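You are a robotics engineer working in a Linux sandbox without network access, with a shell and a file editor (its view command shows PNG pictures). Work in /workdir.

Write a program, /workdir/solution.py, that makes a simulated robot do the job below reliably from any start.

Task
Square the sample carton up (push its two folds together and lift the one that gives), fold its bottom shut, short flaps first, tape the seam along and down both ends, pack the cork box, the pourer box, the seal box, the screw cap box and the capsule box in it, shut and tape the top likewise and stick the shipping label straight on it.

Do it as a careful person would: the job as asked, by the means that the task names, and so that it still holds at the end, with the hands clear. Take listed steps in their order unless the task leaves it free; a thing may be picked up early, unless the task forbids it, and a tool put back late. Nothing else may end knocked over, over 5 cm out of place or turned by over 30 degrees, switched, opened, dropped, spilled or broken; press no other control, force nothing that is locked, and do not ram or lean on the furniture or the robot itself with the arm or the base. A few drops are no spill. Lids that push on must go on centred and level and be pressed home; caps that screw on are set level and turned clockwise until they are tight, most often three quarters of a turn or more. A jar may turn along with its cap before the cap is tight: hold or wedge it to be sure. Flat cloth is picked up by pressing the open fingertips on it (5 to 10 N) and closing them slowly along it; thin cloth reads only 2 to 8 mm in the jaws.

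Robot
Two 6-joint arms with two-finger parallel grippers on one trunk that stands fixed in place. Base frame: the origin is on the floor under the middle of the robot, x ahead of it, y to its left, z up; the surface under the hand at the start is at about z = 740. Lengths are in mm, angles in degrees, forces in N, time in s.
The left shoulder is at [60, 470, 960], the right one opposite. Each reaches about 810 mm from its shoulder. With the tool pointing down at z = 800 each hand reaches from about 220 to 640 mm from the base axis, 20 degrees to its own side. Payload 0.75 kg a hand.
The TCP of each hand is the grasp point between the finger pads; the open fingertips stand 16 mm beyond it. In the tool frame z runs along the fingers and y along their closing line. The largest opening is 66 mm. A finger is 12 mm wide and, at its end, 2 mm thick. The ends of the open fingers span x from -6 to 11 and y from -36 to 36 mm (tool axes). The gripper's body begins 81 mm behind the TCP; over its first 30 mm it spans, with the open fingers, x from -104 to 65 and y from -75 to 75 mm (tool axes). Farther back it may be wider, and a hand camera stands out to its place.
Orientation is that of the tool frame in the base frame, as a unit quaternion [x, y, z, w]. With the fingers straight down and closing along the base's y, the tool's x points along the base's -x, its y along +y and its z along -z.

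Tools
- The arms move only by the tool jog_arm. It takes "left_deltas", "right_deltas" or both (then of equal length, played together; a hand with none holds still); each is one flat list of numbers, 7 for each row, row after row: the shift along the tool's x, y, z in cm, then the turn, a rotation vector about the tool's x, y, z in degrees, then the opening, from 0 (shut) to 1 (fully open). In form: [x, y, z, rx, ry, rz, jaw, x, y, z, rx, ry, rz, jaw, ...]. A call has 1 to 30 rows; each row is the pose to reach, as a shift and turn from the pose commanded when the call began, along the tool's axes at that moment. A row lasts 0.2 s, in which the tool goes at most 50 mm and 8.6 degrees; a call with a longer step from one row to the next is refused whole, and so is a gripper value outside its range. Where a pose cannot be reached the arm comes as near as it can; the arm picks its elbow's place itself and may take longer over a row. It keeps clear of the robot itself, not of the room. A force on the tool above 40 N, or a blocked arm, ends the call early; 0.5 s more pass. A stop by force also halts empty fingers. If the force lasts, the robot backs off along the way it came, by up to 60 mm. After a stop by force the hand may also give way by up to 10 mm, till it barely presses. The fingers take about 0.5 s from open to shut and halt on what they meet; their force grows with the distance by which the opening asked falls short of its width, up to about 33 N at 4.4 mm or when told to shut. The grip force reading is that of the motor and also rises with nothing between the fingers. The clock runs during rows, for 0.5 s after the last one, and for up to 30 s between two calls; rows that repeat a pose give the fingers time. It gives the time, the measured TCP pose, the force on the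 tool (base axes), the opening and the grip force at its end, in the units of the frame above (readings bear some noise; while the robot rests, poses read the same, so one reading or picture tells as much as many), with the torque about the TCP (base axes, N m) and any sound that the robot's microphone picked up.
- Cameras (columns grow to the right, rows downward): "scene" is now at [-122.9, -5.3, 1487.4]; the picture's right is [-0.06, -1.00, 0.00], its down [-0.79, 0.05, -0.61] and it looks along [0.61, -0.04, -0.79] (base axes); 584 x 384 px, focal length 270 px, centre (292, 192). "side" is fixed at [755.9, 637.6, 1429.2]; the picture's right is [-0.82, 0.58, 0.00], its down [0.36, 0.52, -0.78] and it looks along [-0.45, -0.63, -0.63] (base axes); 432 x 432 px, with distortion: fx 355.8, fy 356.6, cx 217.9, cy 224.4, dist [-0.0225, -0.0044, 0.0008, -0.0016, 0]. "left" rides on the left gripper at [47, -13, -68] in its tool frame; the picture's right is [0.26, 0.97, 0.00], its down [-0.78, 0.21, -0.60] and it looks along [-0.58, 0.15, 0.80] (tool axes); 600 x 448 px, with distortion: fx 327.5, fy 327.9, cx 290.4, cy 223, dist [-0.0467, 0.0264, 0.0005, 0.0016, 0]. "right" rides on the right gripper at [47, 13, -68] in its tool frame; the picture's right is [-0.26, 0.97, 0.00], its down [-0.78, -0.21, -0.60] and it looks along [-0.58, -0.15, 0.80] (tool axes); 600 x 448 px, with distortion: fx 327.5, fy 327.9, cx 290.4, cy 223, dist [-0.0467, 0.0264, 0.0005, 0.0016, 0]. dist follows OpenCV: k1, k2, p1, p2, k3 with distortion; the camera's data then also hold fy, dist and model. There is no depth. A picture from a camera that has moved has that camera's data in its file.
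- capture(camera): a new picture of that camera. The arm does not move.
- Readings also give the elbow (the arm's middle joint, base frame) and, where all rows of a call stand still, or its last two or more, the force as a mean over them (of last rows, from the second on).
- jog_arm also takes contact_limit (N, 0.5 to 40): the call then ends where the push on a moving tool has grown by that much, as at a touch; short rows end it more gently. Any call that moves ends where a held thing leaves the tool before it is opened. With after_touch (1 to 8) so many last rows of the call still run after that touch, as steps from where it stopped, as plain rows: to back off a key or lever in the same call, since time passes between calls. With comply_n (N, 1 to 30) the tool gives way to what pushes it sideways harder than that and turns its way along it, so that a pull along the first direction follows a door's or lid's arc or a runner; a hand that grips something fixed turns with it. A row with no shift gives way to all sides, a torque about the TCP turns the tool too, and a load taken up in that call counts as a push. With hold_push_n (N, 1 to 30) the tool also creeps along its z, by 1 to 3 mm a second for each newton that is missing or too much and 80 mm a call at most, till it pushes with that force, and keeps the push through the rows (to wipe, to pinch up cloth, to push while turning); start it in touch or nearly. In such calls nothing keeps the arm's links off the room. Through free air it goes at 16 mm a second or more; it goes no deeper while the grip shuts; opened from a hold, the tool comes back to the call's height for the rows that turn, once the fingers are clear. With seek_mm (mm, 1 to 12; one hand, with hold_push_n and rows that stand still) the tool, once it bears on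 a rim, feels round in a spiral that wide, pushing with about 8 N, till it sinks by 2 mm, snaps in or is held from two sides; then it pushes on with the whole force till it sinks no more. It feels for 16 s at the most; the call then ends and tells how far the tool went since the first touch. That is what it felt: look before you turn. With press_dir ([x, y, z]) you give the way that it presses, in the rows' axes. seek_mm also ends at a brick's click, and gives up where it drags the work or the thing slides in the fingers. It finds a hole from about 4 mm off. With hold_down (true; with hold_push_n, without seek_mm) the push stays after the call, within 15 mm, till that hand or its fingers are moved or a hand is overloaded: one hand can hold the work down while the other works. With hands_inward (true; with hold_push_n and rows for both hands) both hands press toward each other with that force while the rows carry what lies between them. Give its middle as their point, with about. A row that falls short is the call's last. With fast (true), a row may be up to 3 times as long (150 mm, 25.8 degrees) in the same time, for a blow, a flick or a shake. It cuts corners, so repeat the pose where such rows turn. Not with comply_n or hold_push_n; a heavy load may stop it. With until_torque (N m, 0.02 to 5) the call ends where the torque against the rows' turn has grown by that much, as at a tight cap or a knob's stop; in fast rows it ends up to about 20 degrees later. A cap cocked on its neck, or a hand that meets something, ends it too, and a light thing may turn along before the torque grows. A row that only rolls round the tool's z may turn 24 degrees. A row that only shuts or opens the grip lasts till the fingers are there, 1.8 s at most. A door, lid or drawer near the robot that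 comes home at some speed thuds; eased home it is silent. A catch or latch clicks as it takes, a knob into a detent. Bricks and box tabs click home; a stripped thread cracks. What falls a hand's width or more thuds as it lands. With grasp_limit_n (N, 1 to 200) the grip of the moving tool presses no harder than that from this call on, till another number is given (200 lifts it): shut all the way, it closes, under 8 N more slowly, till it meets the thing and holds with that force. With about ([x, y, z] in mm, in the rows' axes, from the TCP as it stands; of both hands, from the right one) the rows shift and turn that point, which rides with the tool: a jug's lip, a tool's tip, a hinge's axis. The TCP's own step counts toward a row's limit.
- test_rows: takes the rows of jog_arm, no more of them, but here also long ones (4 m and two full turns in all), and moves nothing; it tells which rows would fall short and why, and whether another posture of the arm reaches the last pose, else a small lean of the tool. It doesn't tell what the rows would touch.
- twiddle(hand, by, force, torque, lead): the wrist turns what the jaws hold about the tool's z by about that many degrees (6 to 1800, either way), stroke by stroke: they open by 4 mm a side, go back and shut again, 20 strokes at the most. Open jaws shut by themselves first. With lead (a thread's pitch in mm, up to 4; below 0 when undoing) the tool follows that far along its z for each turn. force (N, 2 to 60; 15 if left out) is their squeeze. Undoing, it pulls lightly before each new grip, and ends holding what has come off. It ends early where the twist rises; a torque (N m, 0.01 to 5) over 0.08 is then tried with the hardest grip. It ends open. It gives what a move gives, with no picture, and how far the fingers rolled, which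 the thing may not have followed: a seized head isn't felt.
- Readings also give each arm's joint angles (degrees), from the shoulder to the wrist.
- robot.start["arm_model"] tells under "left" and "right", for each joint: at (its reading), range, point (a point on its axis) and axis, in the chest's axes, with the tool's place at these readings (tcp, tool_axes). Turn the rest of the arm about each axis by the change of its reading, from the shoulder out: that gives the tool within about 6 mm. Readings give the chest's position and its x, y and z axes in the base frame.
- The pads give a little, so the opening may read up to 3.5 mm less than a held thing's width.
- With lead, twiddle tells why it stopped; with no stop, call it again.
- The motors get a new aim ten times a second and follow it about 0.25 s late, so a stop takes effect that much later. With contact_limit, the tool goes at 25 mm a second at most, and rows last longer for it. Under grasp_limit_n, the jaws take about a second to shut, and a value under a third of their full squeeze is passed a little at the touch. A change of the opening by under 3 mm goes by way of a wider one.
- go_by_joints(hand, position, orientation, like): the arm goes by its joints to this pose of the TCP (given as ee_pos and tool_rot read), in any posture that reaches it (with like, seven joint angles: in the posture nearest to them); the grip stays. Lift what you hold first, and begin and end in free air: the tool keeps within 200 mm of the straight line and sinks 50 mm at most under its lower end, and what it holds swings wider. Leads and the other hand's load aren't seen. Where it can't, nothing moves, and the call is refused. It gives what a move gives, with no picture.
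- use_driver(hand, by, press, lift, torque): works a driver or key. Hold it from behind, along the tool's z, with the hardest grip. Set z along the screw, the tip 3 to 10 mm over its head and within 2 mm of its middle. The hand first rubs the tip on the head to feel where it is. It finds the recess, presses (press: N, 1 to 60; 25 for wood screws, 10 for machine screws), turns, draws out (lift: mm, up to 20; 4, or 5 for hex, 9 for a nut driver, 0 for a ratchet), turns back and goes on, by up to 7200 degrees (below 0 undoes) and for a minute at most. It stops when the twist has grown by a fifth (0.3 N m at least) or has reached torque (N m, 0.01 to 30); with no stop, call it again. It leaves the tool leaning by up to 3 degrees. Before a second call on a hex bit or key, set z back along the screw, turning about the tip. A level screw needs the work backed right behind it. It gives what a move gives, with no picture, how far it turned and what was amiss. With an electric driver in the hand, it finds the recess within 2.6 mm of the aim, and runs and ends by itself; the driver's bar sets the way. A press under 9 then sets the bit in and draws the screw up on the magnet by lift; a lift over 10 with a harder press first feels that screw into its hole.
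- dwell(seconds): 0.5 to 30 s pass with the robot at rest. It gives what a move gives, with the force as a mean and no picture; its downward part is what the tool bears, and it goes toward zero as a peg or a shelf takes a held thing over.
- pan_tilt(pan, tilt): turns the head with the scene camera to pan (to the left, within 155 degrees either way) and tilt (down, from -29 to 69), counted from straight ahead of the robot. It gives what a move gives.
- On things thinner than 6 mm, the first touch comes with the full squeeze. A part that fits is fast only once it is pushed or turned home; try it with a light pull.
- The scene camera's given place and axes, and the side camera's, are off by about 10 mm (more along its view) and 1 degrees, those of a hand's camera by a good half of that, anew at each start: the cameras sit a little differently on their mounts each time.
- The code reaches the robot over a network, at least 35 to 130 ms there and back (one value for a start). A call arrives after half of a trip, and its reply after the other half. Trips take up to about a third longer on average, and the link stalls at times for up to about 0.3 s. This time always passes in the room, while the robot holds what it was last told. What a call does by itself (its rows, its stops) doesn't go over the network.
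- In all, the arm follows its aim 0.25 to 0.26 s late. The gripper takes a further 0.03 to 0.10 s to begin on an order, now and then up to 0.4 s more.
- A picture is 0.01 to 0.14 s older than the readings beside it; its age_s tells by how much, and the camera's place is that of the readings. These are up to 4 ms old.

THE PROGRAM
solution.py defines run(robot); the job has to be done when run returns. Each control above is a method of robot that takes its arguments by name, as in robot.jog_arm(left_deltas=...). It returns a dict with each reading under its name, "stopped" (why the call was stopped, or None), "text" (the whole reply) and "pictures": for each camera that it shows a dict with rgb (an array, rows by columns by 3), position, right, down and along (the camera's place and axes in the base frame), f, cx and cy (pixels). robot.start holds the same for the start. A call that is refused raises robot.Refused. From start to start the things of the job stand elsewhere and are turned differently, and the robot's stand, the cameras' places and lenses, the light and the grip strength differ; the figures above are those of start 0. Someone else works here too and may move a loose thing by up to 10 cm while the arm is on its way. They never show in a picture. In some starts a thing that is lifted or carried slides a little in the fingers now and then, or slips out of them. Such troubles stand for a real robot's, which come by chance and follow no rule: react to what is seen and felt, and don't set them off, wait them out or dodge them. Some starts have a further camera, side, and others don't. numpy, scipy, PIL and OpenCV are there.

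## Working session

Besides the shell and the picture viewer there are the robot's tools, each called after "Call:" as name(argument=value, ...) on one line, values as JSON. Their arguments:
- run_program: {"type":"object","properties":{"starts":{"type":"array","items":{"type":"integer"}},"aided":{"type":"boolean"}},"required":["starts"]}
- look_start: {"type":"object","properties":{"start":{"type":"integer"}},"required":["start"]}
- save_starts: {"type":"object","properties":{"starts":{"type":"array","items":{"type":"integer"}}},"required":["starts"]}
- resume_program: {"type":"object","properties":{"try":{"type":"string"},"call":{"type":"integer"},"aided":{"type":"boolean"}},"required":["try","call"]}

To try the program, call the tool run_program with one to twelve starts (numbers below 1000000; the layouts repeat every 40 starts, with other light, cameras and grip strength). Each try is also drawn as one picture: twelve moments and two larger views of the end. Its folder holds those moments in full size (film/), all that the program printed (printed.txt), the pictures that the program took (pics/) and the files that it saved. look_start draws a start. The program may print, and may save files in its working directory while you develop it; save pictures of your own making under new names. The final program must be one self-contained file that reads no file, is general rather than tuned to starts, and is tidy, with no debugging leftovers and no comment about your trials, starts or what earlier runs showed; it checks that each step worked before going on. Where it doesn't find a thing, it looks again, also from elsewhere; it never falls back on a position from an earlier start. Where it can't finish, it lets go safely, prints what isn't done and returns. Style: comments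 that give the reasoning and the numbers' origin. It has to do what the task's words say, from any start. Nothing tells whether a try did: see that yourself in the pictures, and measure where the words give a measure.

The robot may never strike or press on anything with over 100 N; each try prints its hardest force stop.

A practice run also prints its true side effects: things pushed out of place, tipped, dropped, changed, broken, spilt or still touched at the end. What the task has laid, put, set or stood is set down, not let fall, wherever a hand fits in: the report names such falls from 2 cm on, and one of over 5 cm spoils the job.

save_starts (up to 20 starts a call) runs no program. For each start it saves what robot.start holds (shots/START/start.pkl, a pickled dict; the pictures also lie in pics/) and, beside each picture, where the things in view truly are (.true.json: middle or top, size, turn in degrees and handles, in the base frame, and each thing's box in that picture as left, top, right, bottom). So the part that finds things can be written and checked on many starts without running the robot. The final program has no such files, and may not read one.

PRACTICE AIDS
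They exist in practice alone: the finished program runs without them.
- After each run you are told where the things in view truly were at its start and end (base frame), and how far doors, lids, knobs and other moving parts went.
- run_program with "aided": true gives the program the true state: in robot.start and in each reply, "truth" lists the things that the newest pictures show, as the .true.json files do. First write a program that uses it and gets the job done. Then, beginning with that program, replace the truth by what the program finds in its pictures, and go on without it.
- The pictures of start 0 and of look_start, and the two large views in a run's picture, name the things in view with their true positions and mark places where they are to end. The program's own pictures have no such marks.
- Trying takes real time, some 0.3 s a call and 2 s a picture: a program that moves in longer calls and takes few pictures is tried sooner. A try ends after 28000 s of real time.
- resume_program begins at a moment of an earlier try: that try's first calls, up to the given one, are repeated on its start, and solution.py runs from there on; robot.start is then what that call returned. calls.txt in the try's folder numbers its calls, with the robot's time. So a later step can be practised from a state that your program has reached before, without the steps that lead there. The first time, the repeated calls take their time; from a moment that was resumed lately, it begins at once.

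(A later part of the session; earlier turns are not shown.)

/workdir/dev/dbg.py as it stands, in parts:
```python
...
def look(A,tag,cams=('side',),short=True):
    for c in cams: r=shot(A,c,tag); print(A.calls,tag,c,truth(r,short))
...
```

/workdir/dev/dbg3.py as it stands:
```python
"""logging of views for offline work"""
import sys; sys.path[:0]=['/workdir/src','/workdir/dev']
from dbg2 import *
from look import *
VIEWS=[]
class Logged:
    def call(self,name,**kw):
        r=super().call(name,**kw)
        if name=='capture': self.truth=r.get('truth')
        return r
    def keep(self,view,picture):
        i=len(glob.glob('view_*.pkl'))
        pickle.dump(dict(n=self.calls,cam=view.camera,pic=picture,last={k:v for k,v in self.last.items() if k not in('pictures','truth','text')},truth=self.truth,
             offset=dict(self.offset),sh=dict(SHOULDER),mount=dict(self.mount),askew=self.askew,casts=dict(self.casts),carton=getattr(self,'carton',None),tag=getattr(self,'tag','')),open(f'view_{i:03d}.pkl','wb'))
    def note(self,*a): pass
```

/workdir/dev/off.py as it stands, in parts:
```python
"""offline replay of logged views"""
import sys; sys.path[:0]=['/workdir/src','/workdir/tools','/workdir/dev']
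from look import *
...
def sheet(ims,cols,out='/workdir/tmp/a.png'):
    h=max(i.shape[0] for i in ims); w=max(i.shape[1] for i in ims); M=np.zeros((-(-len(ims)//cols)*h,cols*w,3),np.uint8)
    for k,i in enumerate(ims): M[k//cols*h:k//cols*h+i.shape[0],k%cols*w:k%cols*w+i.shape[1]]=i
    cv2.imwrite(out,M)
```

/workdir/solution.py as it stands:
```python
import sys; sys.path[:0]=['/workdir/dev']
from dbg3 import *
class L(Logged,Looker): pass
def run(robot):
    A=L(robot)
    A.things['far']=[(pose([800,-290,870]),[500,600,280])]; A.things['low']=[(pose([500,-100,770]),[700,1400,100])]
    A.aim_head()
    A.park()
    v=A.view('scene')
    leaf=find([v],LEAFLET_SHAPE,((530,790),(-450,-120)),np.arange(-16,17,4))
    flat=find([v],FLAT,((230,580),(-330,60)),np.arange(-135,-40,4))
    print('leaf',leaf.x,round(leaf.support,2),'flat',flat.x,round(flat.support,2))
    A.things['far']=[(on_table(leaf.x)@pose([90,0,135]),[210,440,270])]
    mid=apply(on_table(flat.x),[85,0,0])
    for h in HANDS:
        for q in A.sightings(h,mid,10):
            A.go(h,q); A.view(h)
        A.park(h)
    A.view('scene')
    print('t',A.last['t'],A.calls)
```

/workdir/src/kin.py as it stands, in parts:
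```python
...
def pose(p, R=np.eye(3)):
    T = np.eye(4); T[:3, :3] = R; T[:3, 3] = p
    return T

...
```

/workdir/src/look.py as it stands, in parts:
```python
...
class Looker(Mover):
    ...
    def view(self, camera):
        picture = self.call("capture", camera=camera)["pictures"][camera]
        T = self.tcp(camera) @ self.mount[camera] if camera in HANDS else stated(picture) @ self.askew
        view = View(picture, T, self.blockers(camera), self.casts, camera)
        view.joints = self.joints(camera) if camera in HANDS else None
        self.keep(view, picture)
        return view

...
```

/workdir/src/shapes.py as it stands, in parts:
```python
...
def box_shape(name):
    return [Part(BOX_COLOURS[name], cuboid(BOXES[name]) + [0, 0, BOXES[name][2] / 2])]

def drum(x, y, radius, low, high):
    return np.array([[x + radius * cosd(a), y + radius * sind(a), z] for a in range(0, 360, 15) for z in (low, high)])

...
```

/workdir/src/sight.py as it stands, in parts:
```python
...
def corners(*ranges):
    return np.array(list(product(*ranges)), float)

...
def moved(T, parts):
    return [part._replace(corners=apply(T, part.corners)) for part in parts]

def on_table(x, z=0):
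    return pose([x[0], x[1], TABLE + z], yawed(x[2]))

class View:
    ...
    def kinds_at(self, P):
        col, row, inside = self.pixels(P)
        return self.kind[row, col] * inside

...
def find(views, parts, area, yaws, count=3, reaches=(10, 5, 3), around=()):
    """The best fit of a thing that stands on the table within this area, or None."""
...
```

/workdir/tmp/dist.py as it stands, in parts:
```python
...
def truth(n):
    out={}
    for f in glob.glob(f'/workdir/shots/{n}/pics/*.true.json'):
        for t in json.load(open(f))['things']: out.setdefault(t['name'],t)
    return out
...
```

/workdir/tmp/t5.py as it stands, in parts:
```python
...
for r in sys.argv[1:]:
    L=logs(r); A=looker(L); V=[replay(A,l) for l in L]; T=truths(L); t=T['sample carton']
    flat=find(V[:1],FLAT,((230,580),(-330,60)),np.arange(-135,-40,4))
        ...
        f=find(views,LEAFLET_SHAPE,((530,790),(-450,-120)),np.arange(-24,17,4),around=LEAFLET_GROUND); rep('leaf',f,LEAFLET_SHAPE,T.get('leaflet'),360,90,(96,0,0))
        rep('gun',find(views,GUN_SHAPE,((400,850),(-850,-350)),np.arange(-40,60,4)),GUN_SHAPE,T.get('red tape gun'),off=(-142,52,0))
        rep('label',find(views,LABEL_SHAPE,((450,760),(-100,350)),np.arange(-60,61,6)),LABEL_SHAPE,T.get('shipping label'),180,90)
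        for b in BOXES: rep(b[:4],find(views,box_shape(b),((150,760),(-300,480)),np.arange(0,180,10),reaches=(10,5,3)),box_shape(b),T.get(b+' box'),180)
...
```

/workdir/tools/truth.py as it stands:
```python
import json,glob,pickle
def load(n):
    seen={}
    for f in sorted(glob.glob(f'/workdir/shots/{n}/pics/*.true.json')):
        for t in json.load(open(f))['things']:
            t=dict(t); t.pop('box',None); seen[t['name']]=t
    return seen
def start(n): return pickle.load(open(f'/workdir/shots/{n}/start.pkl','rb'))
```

View /workdir/tmp/a.png

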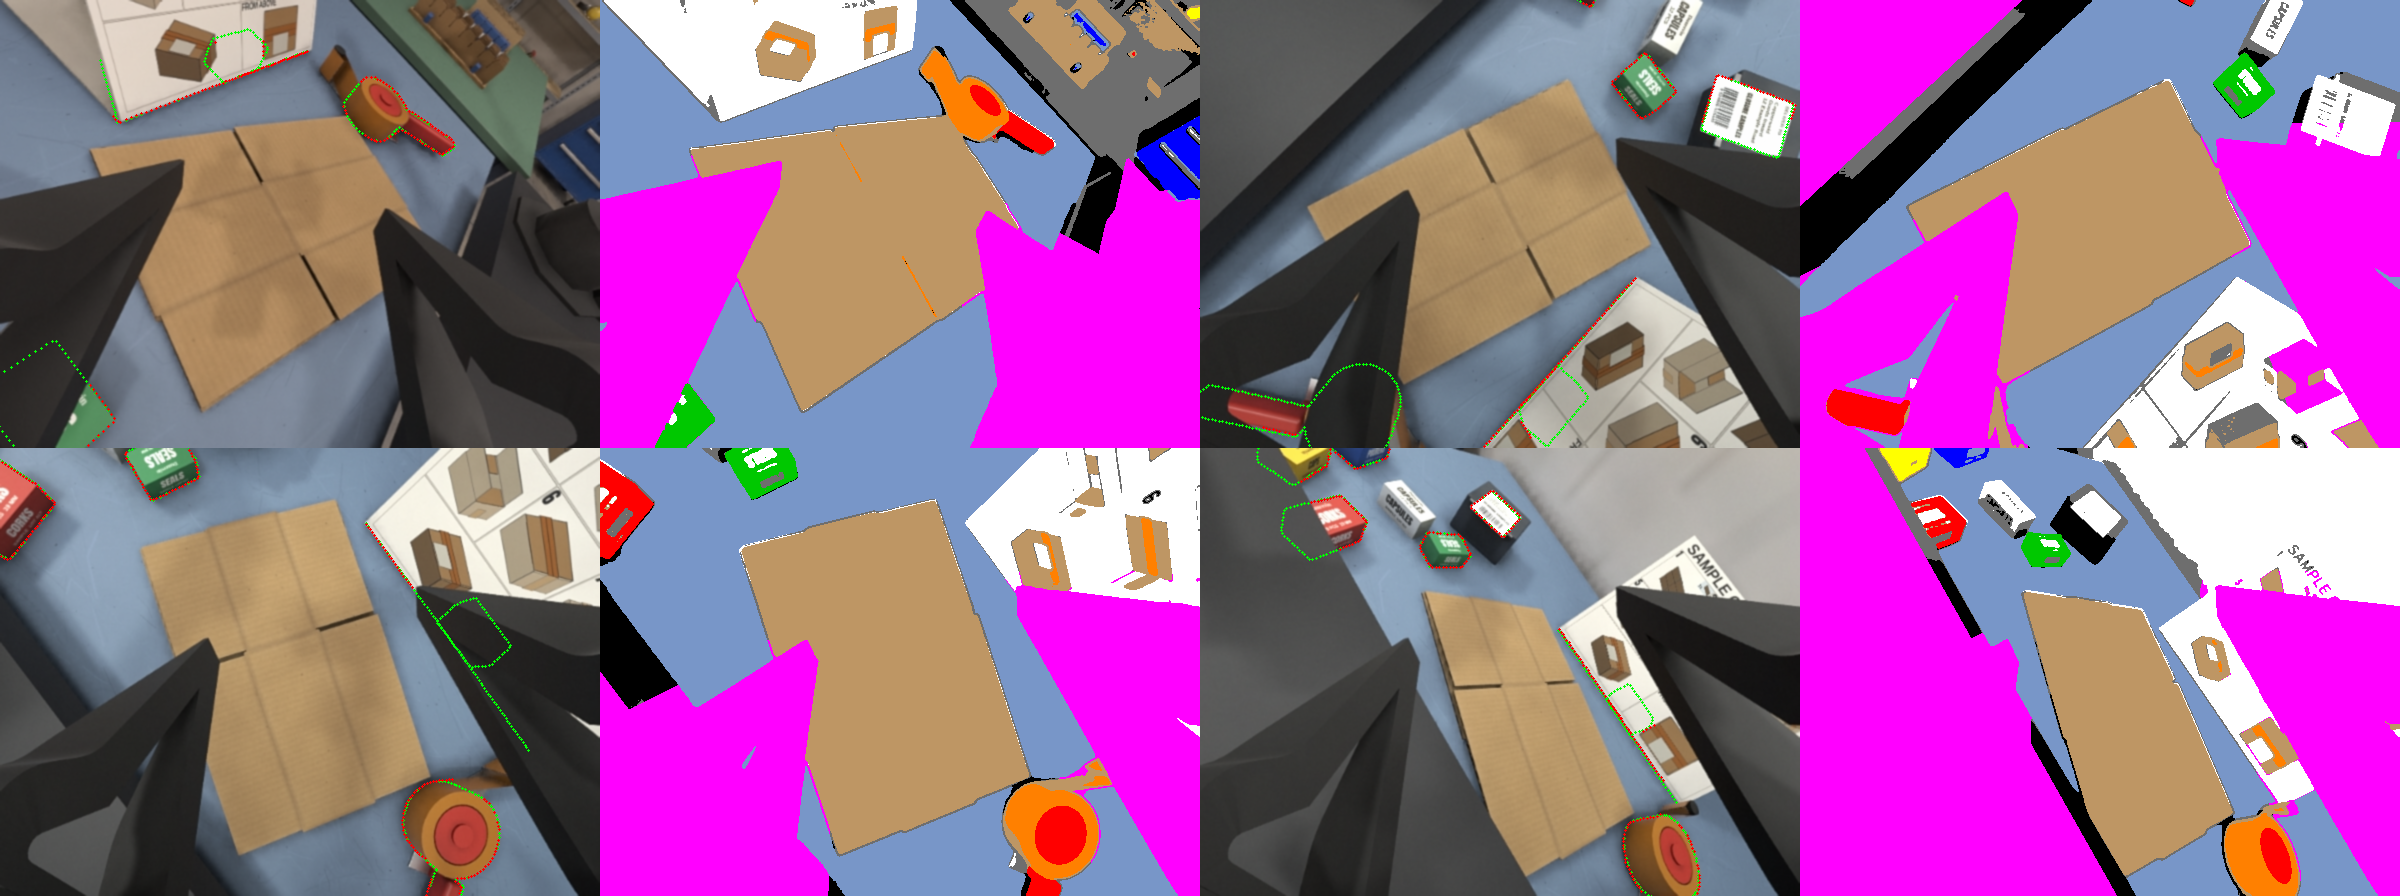

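```bash
cd /workdir
for r in 010 014 017; do echo "--- $r"; cat runs/${r}_start8/solution.py; done; echo; cat tmp/e1.py; grep -v "^truly" runs/014_start8/printed.txt | cut -c1-200 | head -30
```

```text
--- 010
import sys; sys.path.insert(0,'/workdir/dev')
from dbg import *
def run(robot):
    A=Arms(robot); hard_cal(A,8)
    O=np.array([445,-165,740.]); yaw=-90
    W=lambda u,v,z: O+rz(np.radians(yaw))@[u,v,z]
    tip=lambda p,R,y=0: pose(np.array(p)-16*R[:,2]-y*R[:,1],R)
    RR=lambda t: tool([0.25,np.sin(np.radians(t)),-np.cos(np.radians(t))],[0,1,0]); RL=tool([0.2,-0.38,-1],[1,0.0,0])
    A.jump('left',tip(W(-128,-25,120),RL)); A.jump('right',tip(W(300,-25,120),RR(22))); A.grip(left=0,right=0)
    for zl,zr,tl in ((2,9,30),(2,11.5,30),(2,6,22),(2,3,15)):
        R=RR(tl)
        A.move(left=tip(W(-134,-25,20),RL),right=tip(W(300,-25,20),R))
        A.move(left=tip(W(-134,-25,zl),RL),right=tip(W(300,-25,zr),R),step=6)
        A.move(left=tip(W(-124,-25,zl),RL),right=tip(W(289,-25,zr),R),step=5); print('z',A.tcp('left')@[0,0,16,1],A.tcp('right')@[0,0,16,1])
        for s in (15,32):
            if A.move(left=tip(W(-124+s*0.65,-25-0.6*s,zl-0.15*s),RL),right=tip(W(289-s,-25,zr+0.1*s),R),step=5): break
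            brief(A,s,'side')
        if angle(LOG[-1])>5: break
        A.move(right=tip(W(289-s,-25,zr+22),R),step=4); brief(A,'lift','side')
        if angle(LOG[-1])>5: break
        A.move(right=tip(W(289-s,-25,zr),R),step=8)
        A.move(left=tip(W(-134,-25,zl),RL),right=tip(W(305,-25,zr),R),step=10)
        c=carton(shot(A,'side')); O[:2]=c['centre'][:2]; yaw=c['yaw']
    save(A,'end')
--- 014
import sys; sys.path.insert(0,'/workdir/dev')
from dbg import *
def run(robot):
    A=load(robot,'010_start8_end'); A.calls=32
    O=np.array([457,-155,740.]); yaw=-92
    W=lambda u,v,z: O+rz(np.radians(yaw))@[u,v,z]
    RR=lambda t: tool([0.25,np.sin(np.radians(t)),-np.cos(np.radians(t))],[0,1,0]); R=RR(30); RL=tool([0.2,-0.38,-1],[1,0.0,0])
    # state of run 011 at call 32
    O0=np.array([450,-160,740.]); W0=lambda u,v,z: O0+rz(np.radians(-91))@[u,v,z]
    for h,T in (('right',tip(W0(205,-25,4+170*np.sin(np.radians(60))-14),R)),('left',tip(W0(-124,-25,0.8),RL))):
        q=ik(h,T,A.goal[h]); A.way[h]=np.sign(q-A.goal[h]); A.goal[h]=q
    A.way['left']=-A.way['left']*0+np.sign(A.goal['left']-load(robot,'010_start8_end').goal['left'])
    for h in HANDS: A.sent[h]=A.command(h,A.goal[h],A.way[h])
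    def P(th,rho,ov=4):
        t=np.radians(th); r=np.radians(rho); M=np.array([[np.cos(r),np.sin(r)],[-np.sin(r),np.cos(r)]])
        e=np.array([np.cos(t),np.sin(t)]); n=np.array([np.sin(t),-np.cos(t)])
        a=M@(np.array([-240,0])+14*e-5*n); c=M@(150*e+5*n); d=unit(c-a)
        a=a+ov*d+[120,4]; c=c-ov*d+[120,4]
        tl=np.radians(21+rho); 
        return tip(W(a[0],-25,a[1]),tool([0.2+rho/200,-np.sin(tl),-np.cos(tl)],[1,0.0,0])),tip(W(c[0],-25,c[1]),R)
    def go(L,tag):
        ps=[P(*l) for l in L]; s=A.move(left=[p[0] for p in ps],right=[p[1] for p in ps],step=12,deg=4); brief(A,tag,'side'); return s
    go([(62,0)],62)
    go([(70,5),(80,11),(90,17)],90)
    go([(100,23),(115,32)],115)
    go([(130,42)],130)
    save(A,'130')
    go([(115,28),(100,14),(90,4),(85,0)],85)
    go([(75,0,-10)],75)
    A.move(right=tip(W(230,-25,150),R)); brief(A,'free','side')
    A.call('dwell',seconds=10); brief(A,'10s','side')
    save(A,'end')
--- 017
import sys; sys.path[:0]=['/workdir/dev','/workdir/tmp']
from e1 import *
def shift(T,d): return pose(T[:3,3]+d,T[:3,:3])
def run(robot):
    A=load(robot,'014_start8_end'); A.calls=48
    A.move(left=shift(A.want('left'),[0,30,200]),right=shift(A.want('right'),[0,-50,100]),jaws=dict(left=1,right=1))
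    T=hold(58,0,back=45)
    A.jump('left',shift(T['left'],[0,0,120]),np.radians([-42,52,90,33,-57,71])); A.jump('right',shift(T['right'],[0,0,120]),np.radians([-22,47,112,-97,-93,-69]))
    A.move(**T); brief(A,'pre','side')
    def go(L,tag,**k): s=A.move(left=[t['left'] for t in L],right=[t['right'] for t in L],**k); brief(A,tag,'side')
    go([hold(58,2),hold(66,4),hold(75,6)],75,step=8)
    go([hold(83,8),hold(90,12)],90,step=8)
    H=hold(90,12)
    go([flip(H,0,85)],'up',step=15)
    go([flip(H,a,85,(-70*a/90,20*a/90,0)) for a in range(10,91,10)],'turned',step=15,deg=5)
    go([flip(H,90,45,(-70,20,0))],'down',step=8)
    save(A,'down')
    go([flip(hold(90,0,back=40),90,45,(-70,20,0))],'free',step=8)
    save(A,'end')

import sys; sys.path.insert(0,'/workdir/dev')
from dbg import *
O=np.array([466,-150,740.]); yaw=-94; Rc=rz(np.radians(yaw))
W=lambda u,v,z: O+Rc@[u,v,z]
def hold(th,ov,g=25,back=0):
    t=np.radians(th); e=np.array([np.cos(t),0,np.sin(t)]); n=np.array([np.sin(t),0,-np.cos(t)]); out={}
    for h,s in (('left',1),('right',-1)):
        gg=np.radians(g if h=='left' else 10)
        R=Rc@tool([s*np.cos(gg),np.sin(gg),0],xdir=[0,1,0])
        p=np.array([-120*s,0,4])+(92 if s>0 else 156)*e-s*4*n+[s*(ov-back),0,34*s]
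        out[h]=tip(W(*p),R,x=-4)
    return out
def flip(Ts,deg,lift,shift=(0,0,0)):
    c=W(0,0,89); M=pose(c+[0,0,lift]+shift,turn(Rc[:,0],-deg))@pose(-c)
    return {h:M@T for h,T in Ts.items()}
if __name__=='__main__':
    for Ts in (hold(58,0,back=40),hold(58,0),hold(90,8),flip(hold(90,8),0,85),flip(hold(90,8),45,85,(-30,10,0)),flip(hold(90,8),90,47,(-70,20,0))):
        print([np.degrees(q).round() for h in HANDS for q in ik_all(h,Ts[h]) if margin(q)>0])
34 62 le[ 17 21 -10]F[-1 10 -5] re[ 10 -23  6]F[ -6 -12 11] C [473.0, -142.0, 747.0] yaw -93.0 tilt 2 lw=54 lbf=0 rw=54 rbf=-0 bw=126 fbf=0 bbf=0 ltf=0
36 90 le[13 12 -3]F[10 -6 -5] re[ 13 -18 14]F[-2 -8 11] C [471.0, -149.0, 785.0] yaw -93.0 tilt 21 lw=86 lbf=0 rw=86 rbf=-0 bw=94 bbf=0 fbf=0 ltf=0
38 115 le[ 3 3 -3]F[ 8 -9 -8] re[ 16 -13 18]F[-2 -7 14] C [466.0, -162.0, 814.0] yaw -90.0 tilt 37 lw=112 lbf=0 rw=112 rbf=-0 bw=68 bbf=0 fbf=0 ltf=0
40 130 le[ 0 3 -6]F[ 0 2 -2] re[15 -9 19]F[-4 -6 19] C [466.0, -175.0, 828.0] yaw -90.0 tilt 46 lw=128 lbf=0 rw=128 rbf=-0 bw=52 bbf=0 fbf=0 ltf=0
CHECKPOINT 014_start8 130 call 40 t 38.3
42 85 le[27 24 0]F[-12 28  5] re[ 20 -34 12]F[ -3 -18 16] C [489.0, -135.0, 752.0] yaw -96.0 tilt 5 lw=72 lbf=13 rw=72 rbf=-0 bw=108 fbf=-2 bbf=0 rtf=-0
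44 75 le[14 13 -3]F[12 -8 -5] re[ 5 -4 7]F[ 6 -2 3] C [478.0, -137.0, 749.0] yaw -96.0 tilt 3 lbf=1 lw=67 rw=67 rbf=-0 bw=113 fbf=1 bbf=0 rtf=-0
46 free le[ 0 0 -2]F[ 8 -11 -5] re[ 0 -2 1]F[ 4 0 -1] C [466.0, -150.0, 742.0] yaw -94.0 tilt 0 lw=58 lbf=1 rw=58 rbf=-0 fbf=1 ltf=0 bw=122 bbf=0
48 10s le[1 0 1]F[ 6 -7 -4] re[-1 -2 1]F[ 2 0 -2] C [466.0, -150.0, 742.0] yaw -94.0 tilt 0 lw=58 lbf=1 rw=58 rbf=-0 fbf=1 ltf=0 bw=122 bbf=0
CHECKPOINT 014_start8 end call 48 t 55.9
```

```bash
cd /workdir; cat runs/010_start8/printed.txt | cut -c1-200; cat runs/011_start8/solution.py; cat runs/011_start8/printed.txt | cut -c1-200;  cat runs/017_start8/printed.txt | cut -c1-200; cat > tmp/lay.py <<'E'
import sys; sys.path[:0]=['/workdir/src','/workdir/tools','/workdir/dev']
from off import *
import truth
ims=[]; LAY={}
for n in range(40):
    S=truth.start(n)
    class R:
        start=S
        def capture(s,camera): return S
    A=Looker(R()); v=A.view('scene'); T=truth.load(n)
    f=find([v],FLAT,((230,580),(-330,60)),np.arange(-135,-40,4))
    box=[(b,T[b+' box']) for b in BOXES if b+' box' in T]
    fs=[(find([v],box_shape(b),np.add(np.array(t['centre'][:2])[:,None],[-60,60]),np.arange(0,180,10),reaches=(5,3)),t) for b,t in box[:4]]
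    d=np.median([np.array(t['centre'][:2])-g.x[:2] for g,t in fs if g],0)
    get=lambda name,f,dy=0: np.r_[T[name]['centre'][:2],T[name]['yaw']+dy] if name in T else f.x+[*d,0]
    o={'flat':get('sample carton',f)}
    g=find([v],GUN_SHAPE,((400,850),(-850,-350)),np.arange(-40,60,4)); o['gun']=g.x+[*d,0]
    if 'red tape gun' in T: t=T['red tape gun']; o['gun']=np.r_[(on_table([*t['centre'][:2],t['yaw']])@pose([142,-52,0]))[:2,3],t['yaw']]
    l=find([v],LEAFLET_SHAPE,((530,790),(-450,-120)),np.arange(-24,17,4),around=LEAFLET_GROUND); o['leaflet']=l.x+[*d,0]
    if 'leaflet' in T: t=T['leaflet']; o['leaflet']=np.r_[(on_table([*t['centre'][:2],t['yaw']+90])@pose([-96,0,0]))[:2,3],t['yaw']+90]
    o['label']=get('shipping label',find([v],LABEL_SHAPE,((450,760),(-100,350)),np.arange(-60,61,6)),90)
    for b in BOXES:
        o[b]=get(b+' box',None if b+' box' in T else find([v],box_shape(b),((150,700),(-200,480)),np.arange(0,180,10),reaches=(5,3)))
    LAY[n]=o
    im=np.full((300,360,3),255,np.uint8); px=lambda P: np.round(np.c_[(450-P[:,1])/3.5,(1000-P[:,0])/3]*[1,1]).astype(np.int32)
    px=lambda P: np.round(np.c_[(480-P[:,1])/3.6,(1080-P[:,0])/3.6]).astype(np.int32)
    def poly(x,parts,c):
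        for p in moved(on_table(x),parts): cv2.fillConvexPoly(im,cv2.convexHull(px(p.corners)),c)
    gx,gy=np.meshgrid(np.arange(100,1060,7.),np.arange(-800,470,7.)); P=np.c_[gx.ravel(),gy.ravel(),np.full(gx.size,740.)]
    for p in px(P[v.kinds_at(P-[*d,0])==KINDS.index('table')]): im[p[1]:p[1]+2,p[0]:p[0]+2]=(250,230,220)
    poly([0,0,0],[Part(0,corners((0,150),(-650,650),(0,1)))],(90,90,90))
    poly(o['leaflet'],[Part(0,corners((0,190),(-210,210),(0,1)))],(200,200,200)); poly(o['flat'],FLAT,(100,150,190)); poly(o['gun'],GUN_SHAPE+[Part(0,drum(0,0,12,0,1))],(0,120,255))
    poly(o['label'],[Part(0,corners((-33,85),(-60,60),(0,1)))],(30,30,30)); poly(o['label'],LABEL_SHAPE,(180,180,180))
    for b,c in zip(BOXES,((0,0,255),(255,0,0),(0,170,0),(0,210,230),(150,150,150))): poly(o[b],box_shape(b),c)
    cv2.putText(im,str(n),(5,25),0,0.8,(0,0,0),2); ims.append(im[40:280])
pickle.dump(LAY,open('/workdir/dev/layouts.pkl','wb')); sheet(ims,6)
E
python tmp/lay.py
```

```text
z [420.5 -40.4 742.1   1. ] [ 419.6 -455.6  747.9    1. ]
8 15 le[11 10 2]F[-10 17  7] re[ 1 -14  0]F[ 5 -9 0] C [448.0, -161.0, 743.0] yaw -90.0 tilt 0 lw=2 lbf=0 rbf=-0 bw=178 fbf=0 bbf=0 ltf=0
10 32 le[25 20 4]F[-4 17 7] re[ 4 -31 -1]F[ 5 -16 -6] C [452.0, -162.0, 743.0] yaw -90.0 tilt 0 lw=2 lbf=0 rbf=-0 bw=178 fbf=-0 bbf=0 ltf=0
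12 lift le[25 20 4]F[-6 20 13] re[ 4 -31 -1]F[ 4 -16 -5] C [452.0, -162.0, 748.0] yaw -90.0 tilt 3 lw=2 lbf=0 rbf=-0 bw=178 fbf=-0 bbf=0 ltf=0
z [420.4 -34.9 742.5   1. ] [ 420.5 -450.6  751.3    1. ]
20 15 le[11 10 2]F[-10 18  7] re[ 1 -14  0]F[ 5 -8 0] C [449.0, -156.0, 742.0] yaw -91.0 tilt 0 lw=2 lbf=0 rbf=-0 bw=178 fbf=0 bbf=0 ltf=0
22 32 le[24 20 4]F[-11 25 12] re[ 4 -31 -1]F[ 4 -16 -1] C [452.0, -157.0, 742.0] yaw -91.0 tilt 0 lw=2 lbf=0 rbf=-0 bw=178 fbf=0 bbf=0 ltf=0
24 lift le[24 20 4]F[-9 23 12] re[ 5 -29  0]F[ 4 -15 -5] C [452.0, -157.0, 742.0] yaw -91.0 tilt 0 lw=9 lbf=0 rbf=-0 bw=171 fbf=0 bbf=0 ltf=0
CHECKPOINT 010_start8 end call 24 t 26.2
import sys; sys.path.insert(0,'/workdir/dev')
from dbg import *
def run(robot):
    A=load(robot,'010_start8_end'); A.calls=24
    O=np.array([450,-160,740.]); yaw=-91
    W=lambda u,v,z: O+rz(np.radians(yaw))@[u,v,z]
    tip=lambda p,R,y=0: pose(np.array(p)-16*R[:,2]-y*R[:,1],R)
    RR=lambda t: tool([0.25,np.sin(np.radians(t)),-np.cos(np.radians(t))],[0,1,0]); RL=tool([0.2,-0.38,-1],[1,0.0,0])
    R=RR(30)
    for th,ov,dz in ((20,22,0),(30,14,-3),(45,4,-8),(60,0,-14),(75,-2,-20),(90,-4,-25),(97,-4,-25)):
        t=np.radians(th)
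        k=ov/32
        A.move(right=tip(W(120+170*np.cos(t)-ov,-25,4+170*np.sin(t)+dz),R),left=tip(W(-124+21*k,-25-19*k,2-4*max(k,0.3)),RL),step=10); brief(A,th,'side')
    save(A,'up')
    A.move(right=tip(W(190,-25,150),R),step=10); brief(A,'rel','side')
    A.call('dwell',seconds=3); brief(A,'3s','side')
    A.call('dwell',seconds=10); brief(A,'10s','scene')
    save(A,'end')
26 20 le[12 13 2]F[-11 20 10] re[ 3 -23 -1]F[ 0 -11 -4] C [452.0, -158.0, 742.0] yaw -91.0 tilt 0 lw=19 lbf=0 rbf=-0 bw=161 fbf=0 bbf=0 ltf=0
28 30 le[13 12 1]F[ 7 -7 -2] re[ 1 -13  1]F[-1 -5 -5] C [455.0, -155.0, 742.0] yaw -92.0 tilt 0 lw=28 lbf=0 rbf=-0 bw=152 fbf=0 bbf=0 ltf=0 btf=0
30 45 le[7 5 1]F[ 10 -11 -4] re[ 1 -10  0]F[ 1 -3 -4] C [455.0, -155.0, 742.0] yaw -92.0 tilt 0 lw=41 lbf=0 rbf=-0 bw=139 fbf=0 bbf=0 ltf=0 btf=0
32 60 le[5 5 1]F[ 10 -10 -3] re[ 5 -13  4]F[-2 -7 0] C [457.0, -153.0, 742.0] yaw -92.0 tilt 0 lw=53 lbf=0 rbf=-0 bw=127 fbf=0 bbf=0 ltf=0 btf=0
34 75 le[9 8 1]F[ 8 -8 -4] re[ 10 -15 13]F[-3 -9 11] C [462.0, -149.0, 743.0] yaw -91.0 tilt 0 lw=66 lbf=0 rw=66 rbf=-0 bw=114 fbf=0 bbf=0 ltf=0
36 90 le[21 19 1]F[ 6 2 -4] re[ 25 -44 13]F[ -8 -23 18] C [477.0, -137.0, 743.0] yaw -91.0 tilt 0 lw=67 lbf=6 rw=67 rbf=-0 bw=113 fbf=-0 bbf=0 ltf=0
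call 37 stopped in row 3 (right hand): the arm was blocked (hand on something outside); the commanded pose is now the measured one ['stops so far: 1', 'stopped in row 3 (right hand): the arm was block
38 97 le[0 0 0]F[ 4 -4 0] re[0 0 0]F[ 6 1 -2] C [486.0, -129.0, 743.0] yaw -91.0 tilt 0 lw=64 lbf=1 rw=64 rbf=-0 bw=116 fbf=-0 bbf=0 ltf=0
CHECKPOINT 011_start8 up call 38 t 36.8
call 39 None ['stops so far: 1']
40 rel le[0 0 0]F[ 3 -3 1] re[-2 3 7]F[ 8 1 -2] C [478.0, -130.0, 742.0] yaw -95.0 tilt 0 lw=15 lbf=1 bw=165 fbf=0 bbf=0 rw=15 ltf=0 rbf=-0
42 3s le[0 0 0]F[ 2 -3 -1] re[-2 3 7]F[ 6 0 -3] C [478.0, -130.0, 742.0] yaw -95.0 tilt 0 lw=15 lbf=1 bw=165 bbf=0 fbf=0 rw=15 rbf=-0 ltf=0
44 10s le[-2 -1 0]F[-5 6 2] re[-3 3 7]F[ 3 1 -3] C [478.0, -130.0, 742.0] yaw -95.0 tilt 0 lw=15 lbf=1 fbf=0 bw=165 bbf=0 rbf=-0 rw=15 ltf=0
CHECKPOINT 011_start8 end call 44 t 53.0
53 pre le[3 1 0]F[-6 5 5] re[ 0 0 -2]F[-4 2 4] C [466.0, -150.0, 742.0] yaw -94.0 tilt 0 lw=58 rw=58 lbf=1 ltf=0 rbf=-0 rtf=-0 bw=122
55 75 le[5 3 0]F[ 8 -7 -7] re[ 3 -4 0]F[ 5 -4 -7] C [471.0, -150.0, 742.0] yaw -95.0 tilt 0 lw=76 rw=76 lbf=1 rbf=-0 rtf=-0 ltf=0 bw=104 bbf=0 btf=0
57 90 le[11 10 0]F[ 8 -4 -7] re[ 5 -11  0]F[ 2 -4 -8] C [475.0, -149.0, 742.0] yaw -95.0 tilt 0 rw=90 lw=90 lbf=1 rbf=-0 rtf=-0 ltf=0 bw=90 bbf=0 btf=0
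59 up le[12 11 -5]F[ 6 -1 -7] re[ 6 -10 -2]F[ 6 -6 -7] C [475.0, -146.0, 823.0] yaw -95.0 tilt 1 rw=89 lw=89 lbf=1 rbf=-0 rtf=-0 ltf=0 bw=91 bbf=0
61 turned le[ 9 11 -3]F[-10 12  2] re[ 6 -11  0]F[ 1 -5 2] C [314.0, -119.0, 909.0] yaw -93.0 tilt 89 rw=87 lw=87 lbf=1 rbf=-0 rtf=-0 ltf=0 bw=93 bbf=0
63 down le[13 12 2]F[-3 8 6] re[ 6 -11  4]F[-6 -7 9] C [316.0, -118.0, 876.0] yaw -94.0 tilt 90 rw=88 lw=88 rtf=-0 lbf=1 rbf=-0 ltf=0 bw=92 bbf=0
CHECKPOINT 017_start8 down call 63 t 81.2
65 free le[ 0 -1 1]F[ 9 -7 -6] re[0 1 1]F[ 2 0 -3] C [311.0, -118.0, 876.0] yaw -93.0 tilt 90 rw=87 lw=87 rtf=-0 lbf=1 ltf=0 rbf=-0 bw=93 btf=0
CHECKPOINT 017_start8 end call 65 t 83.3
```

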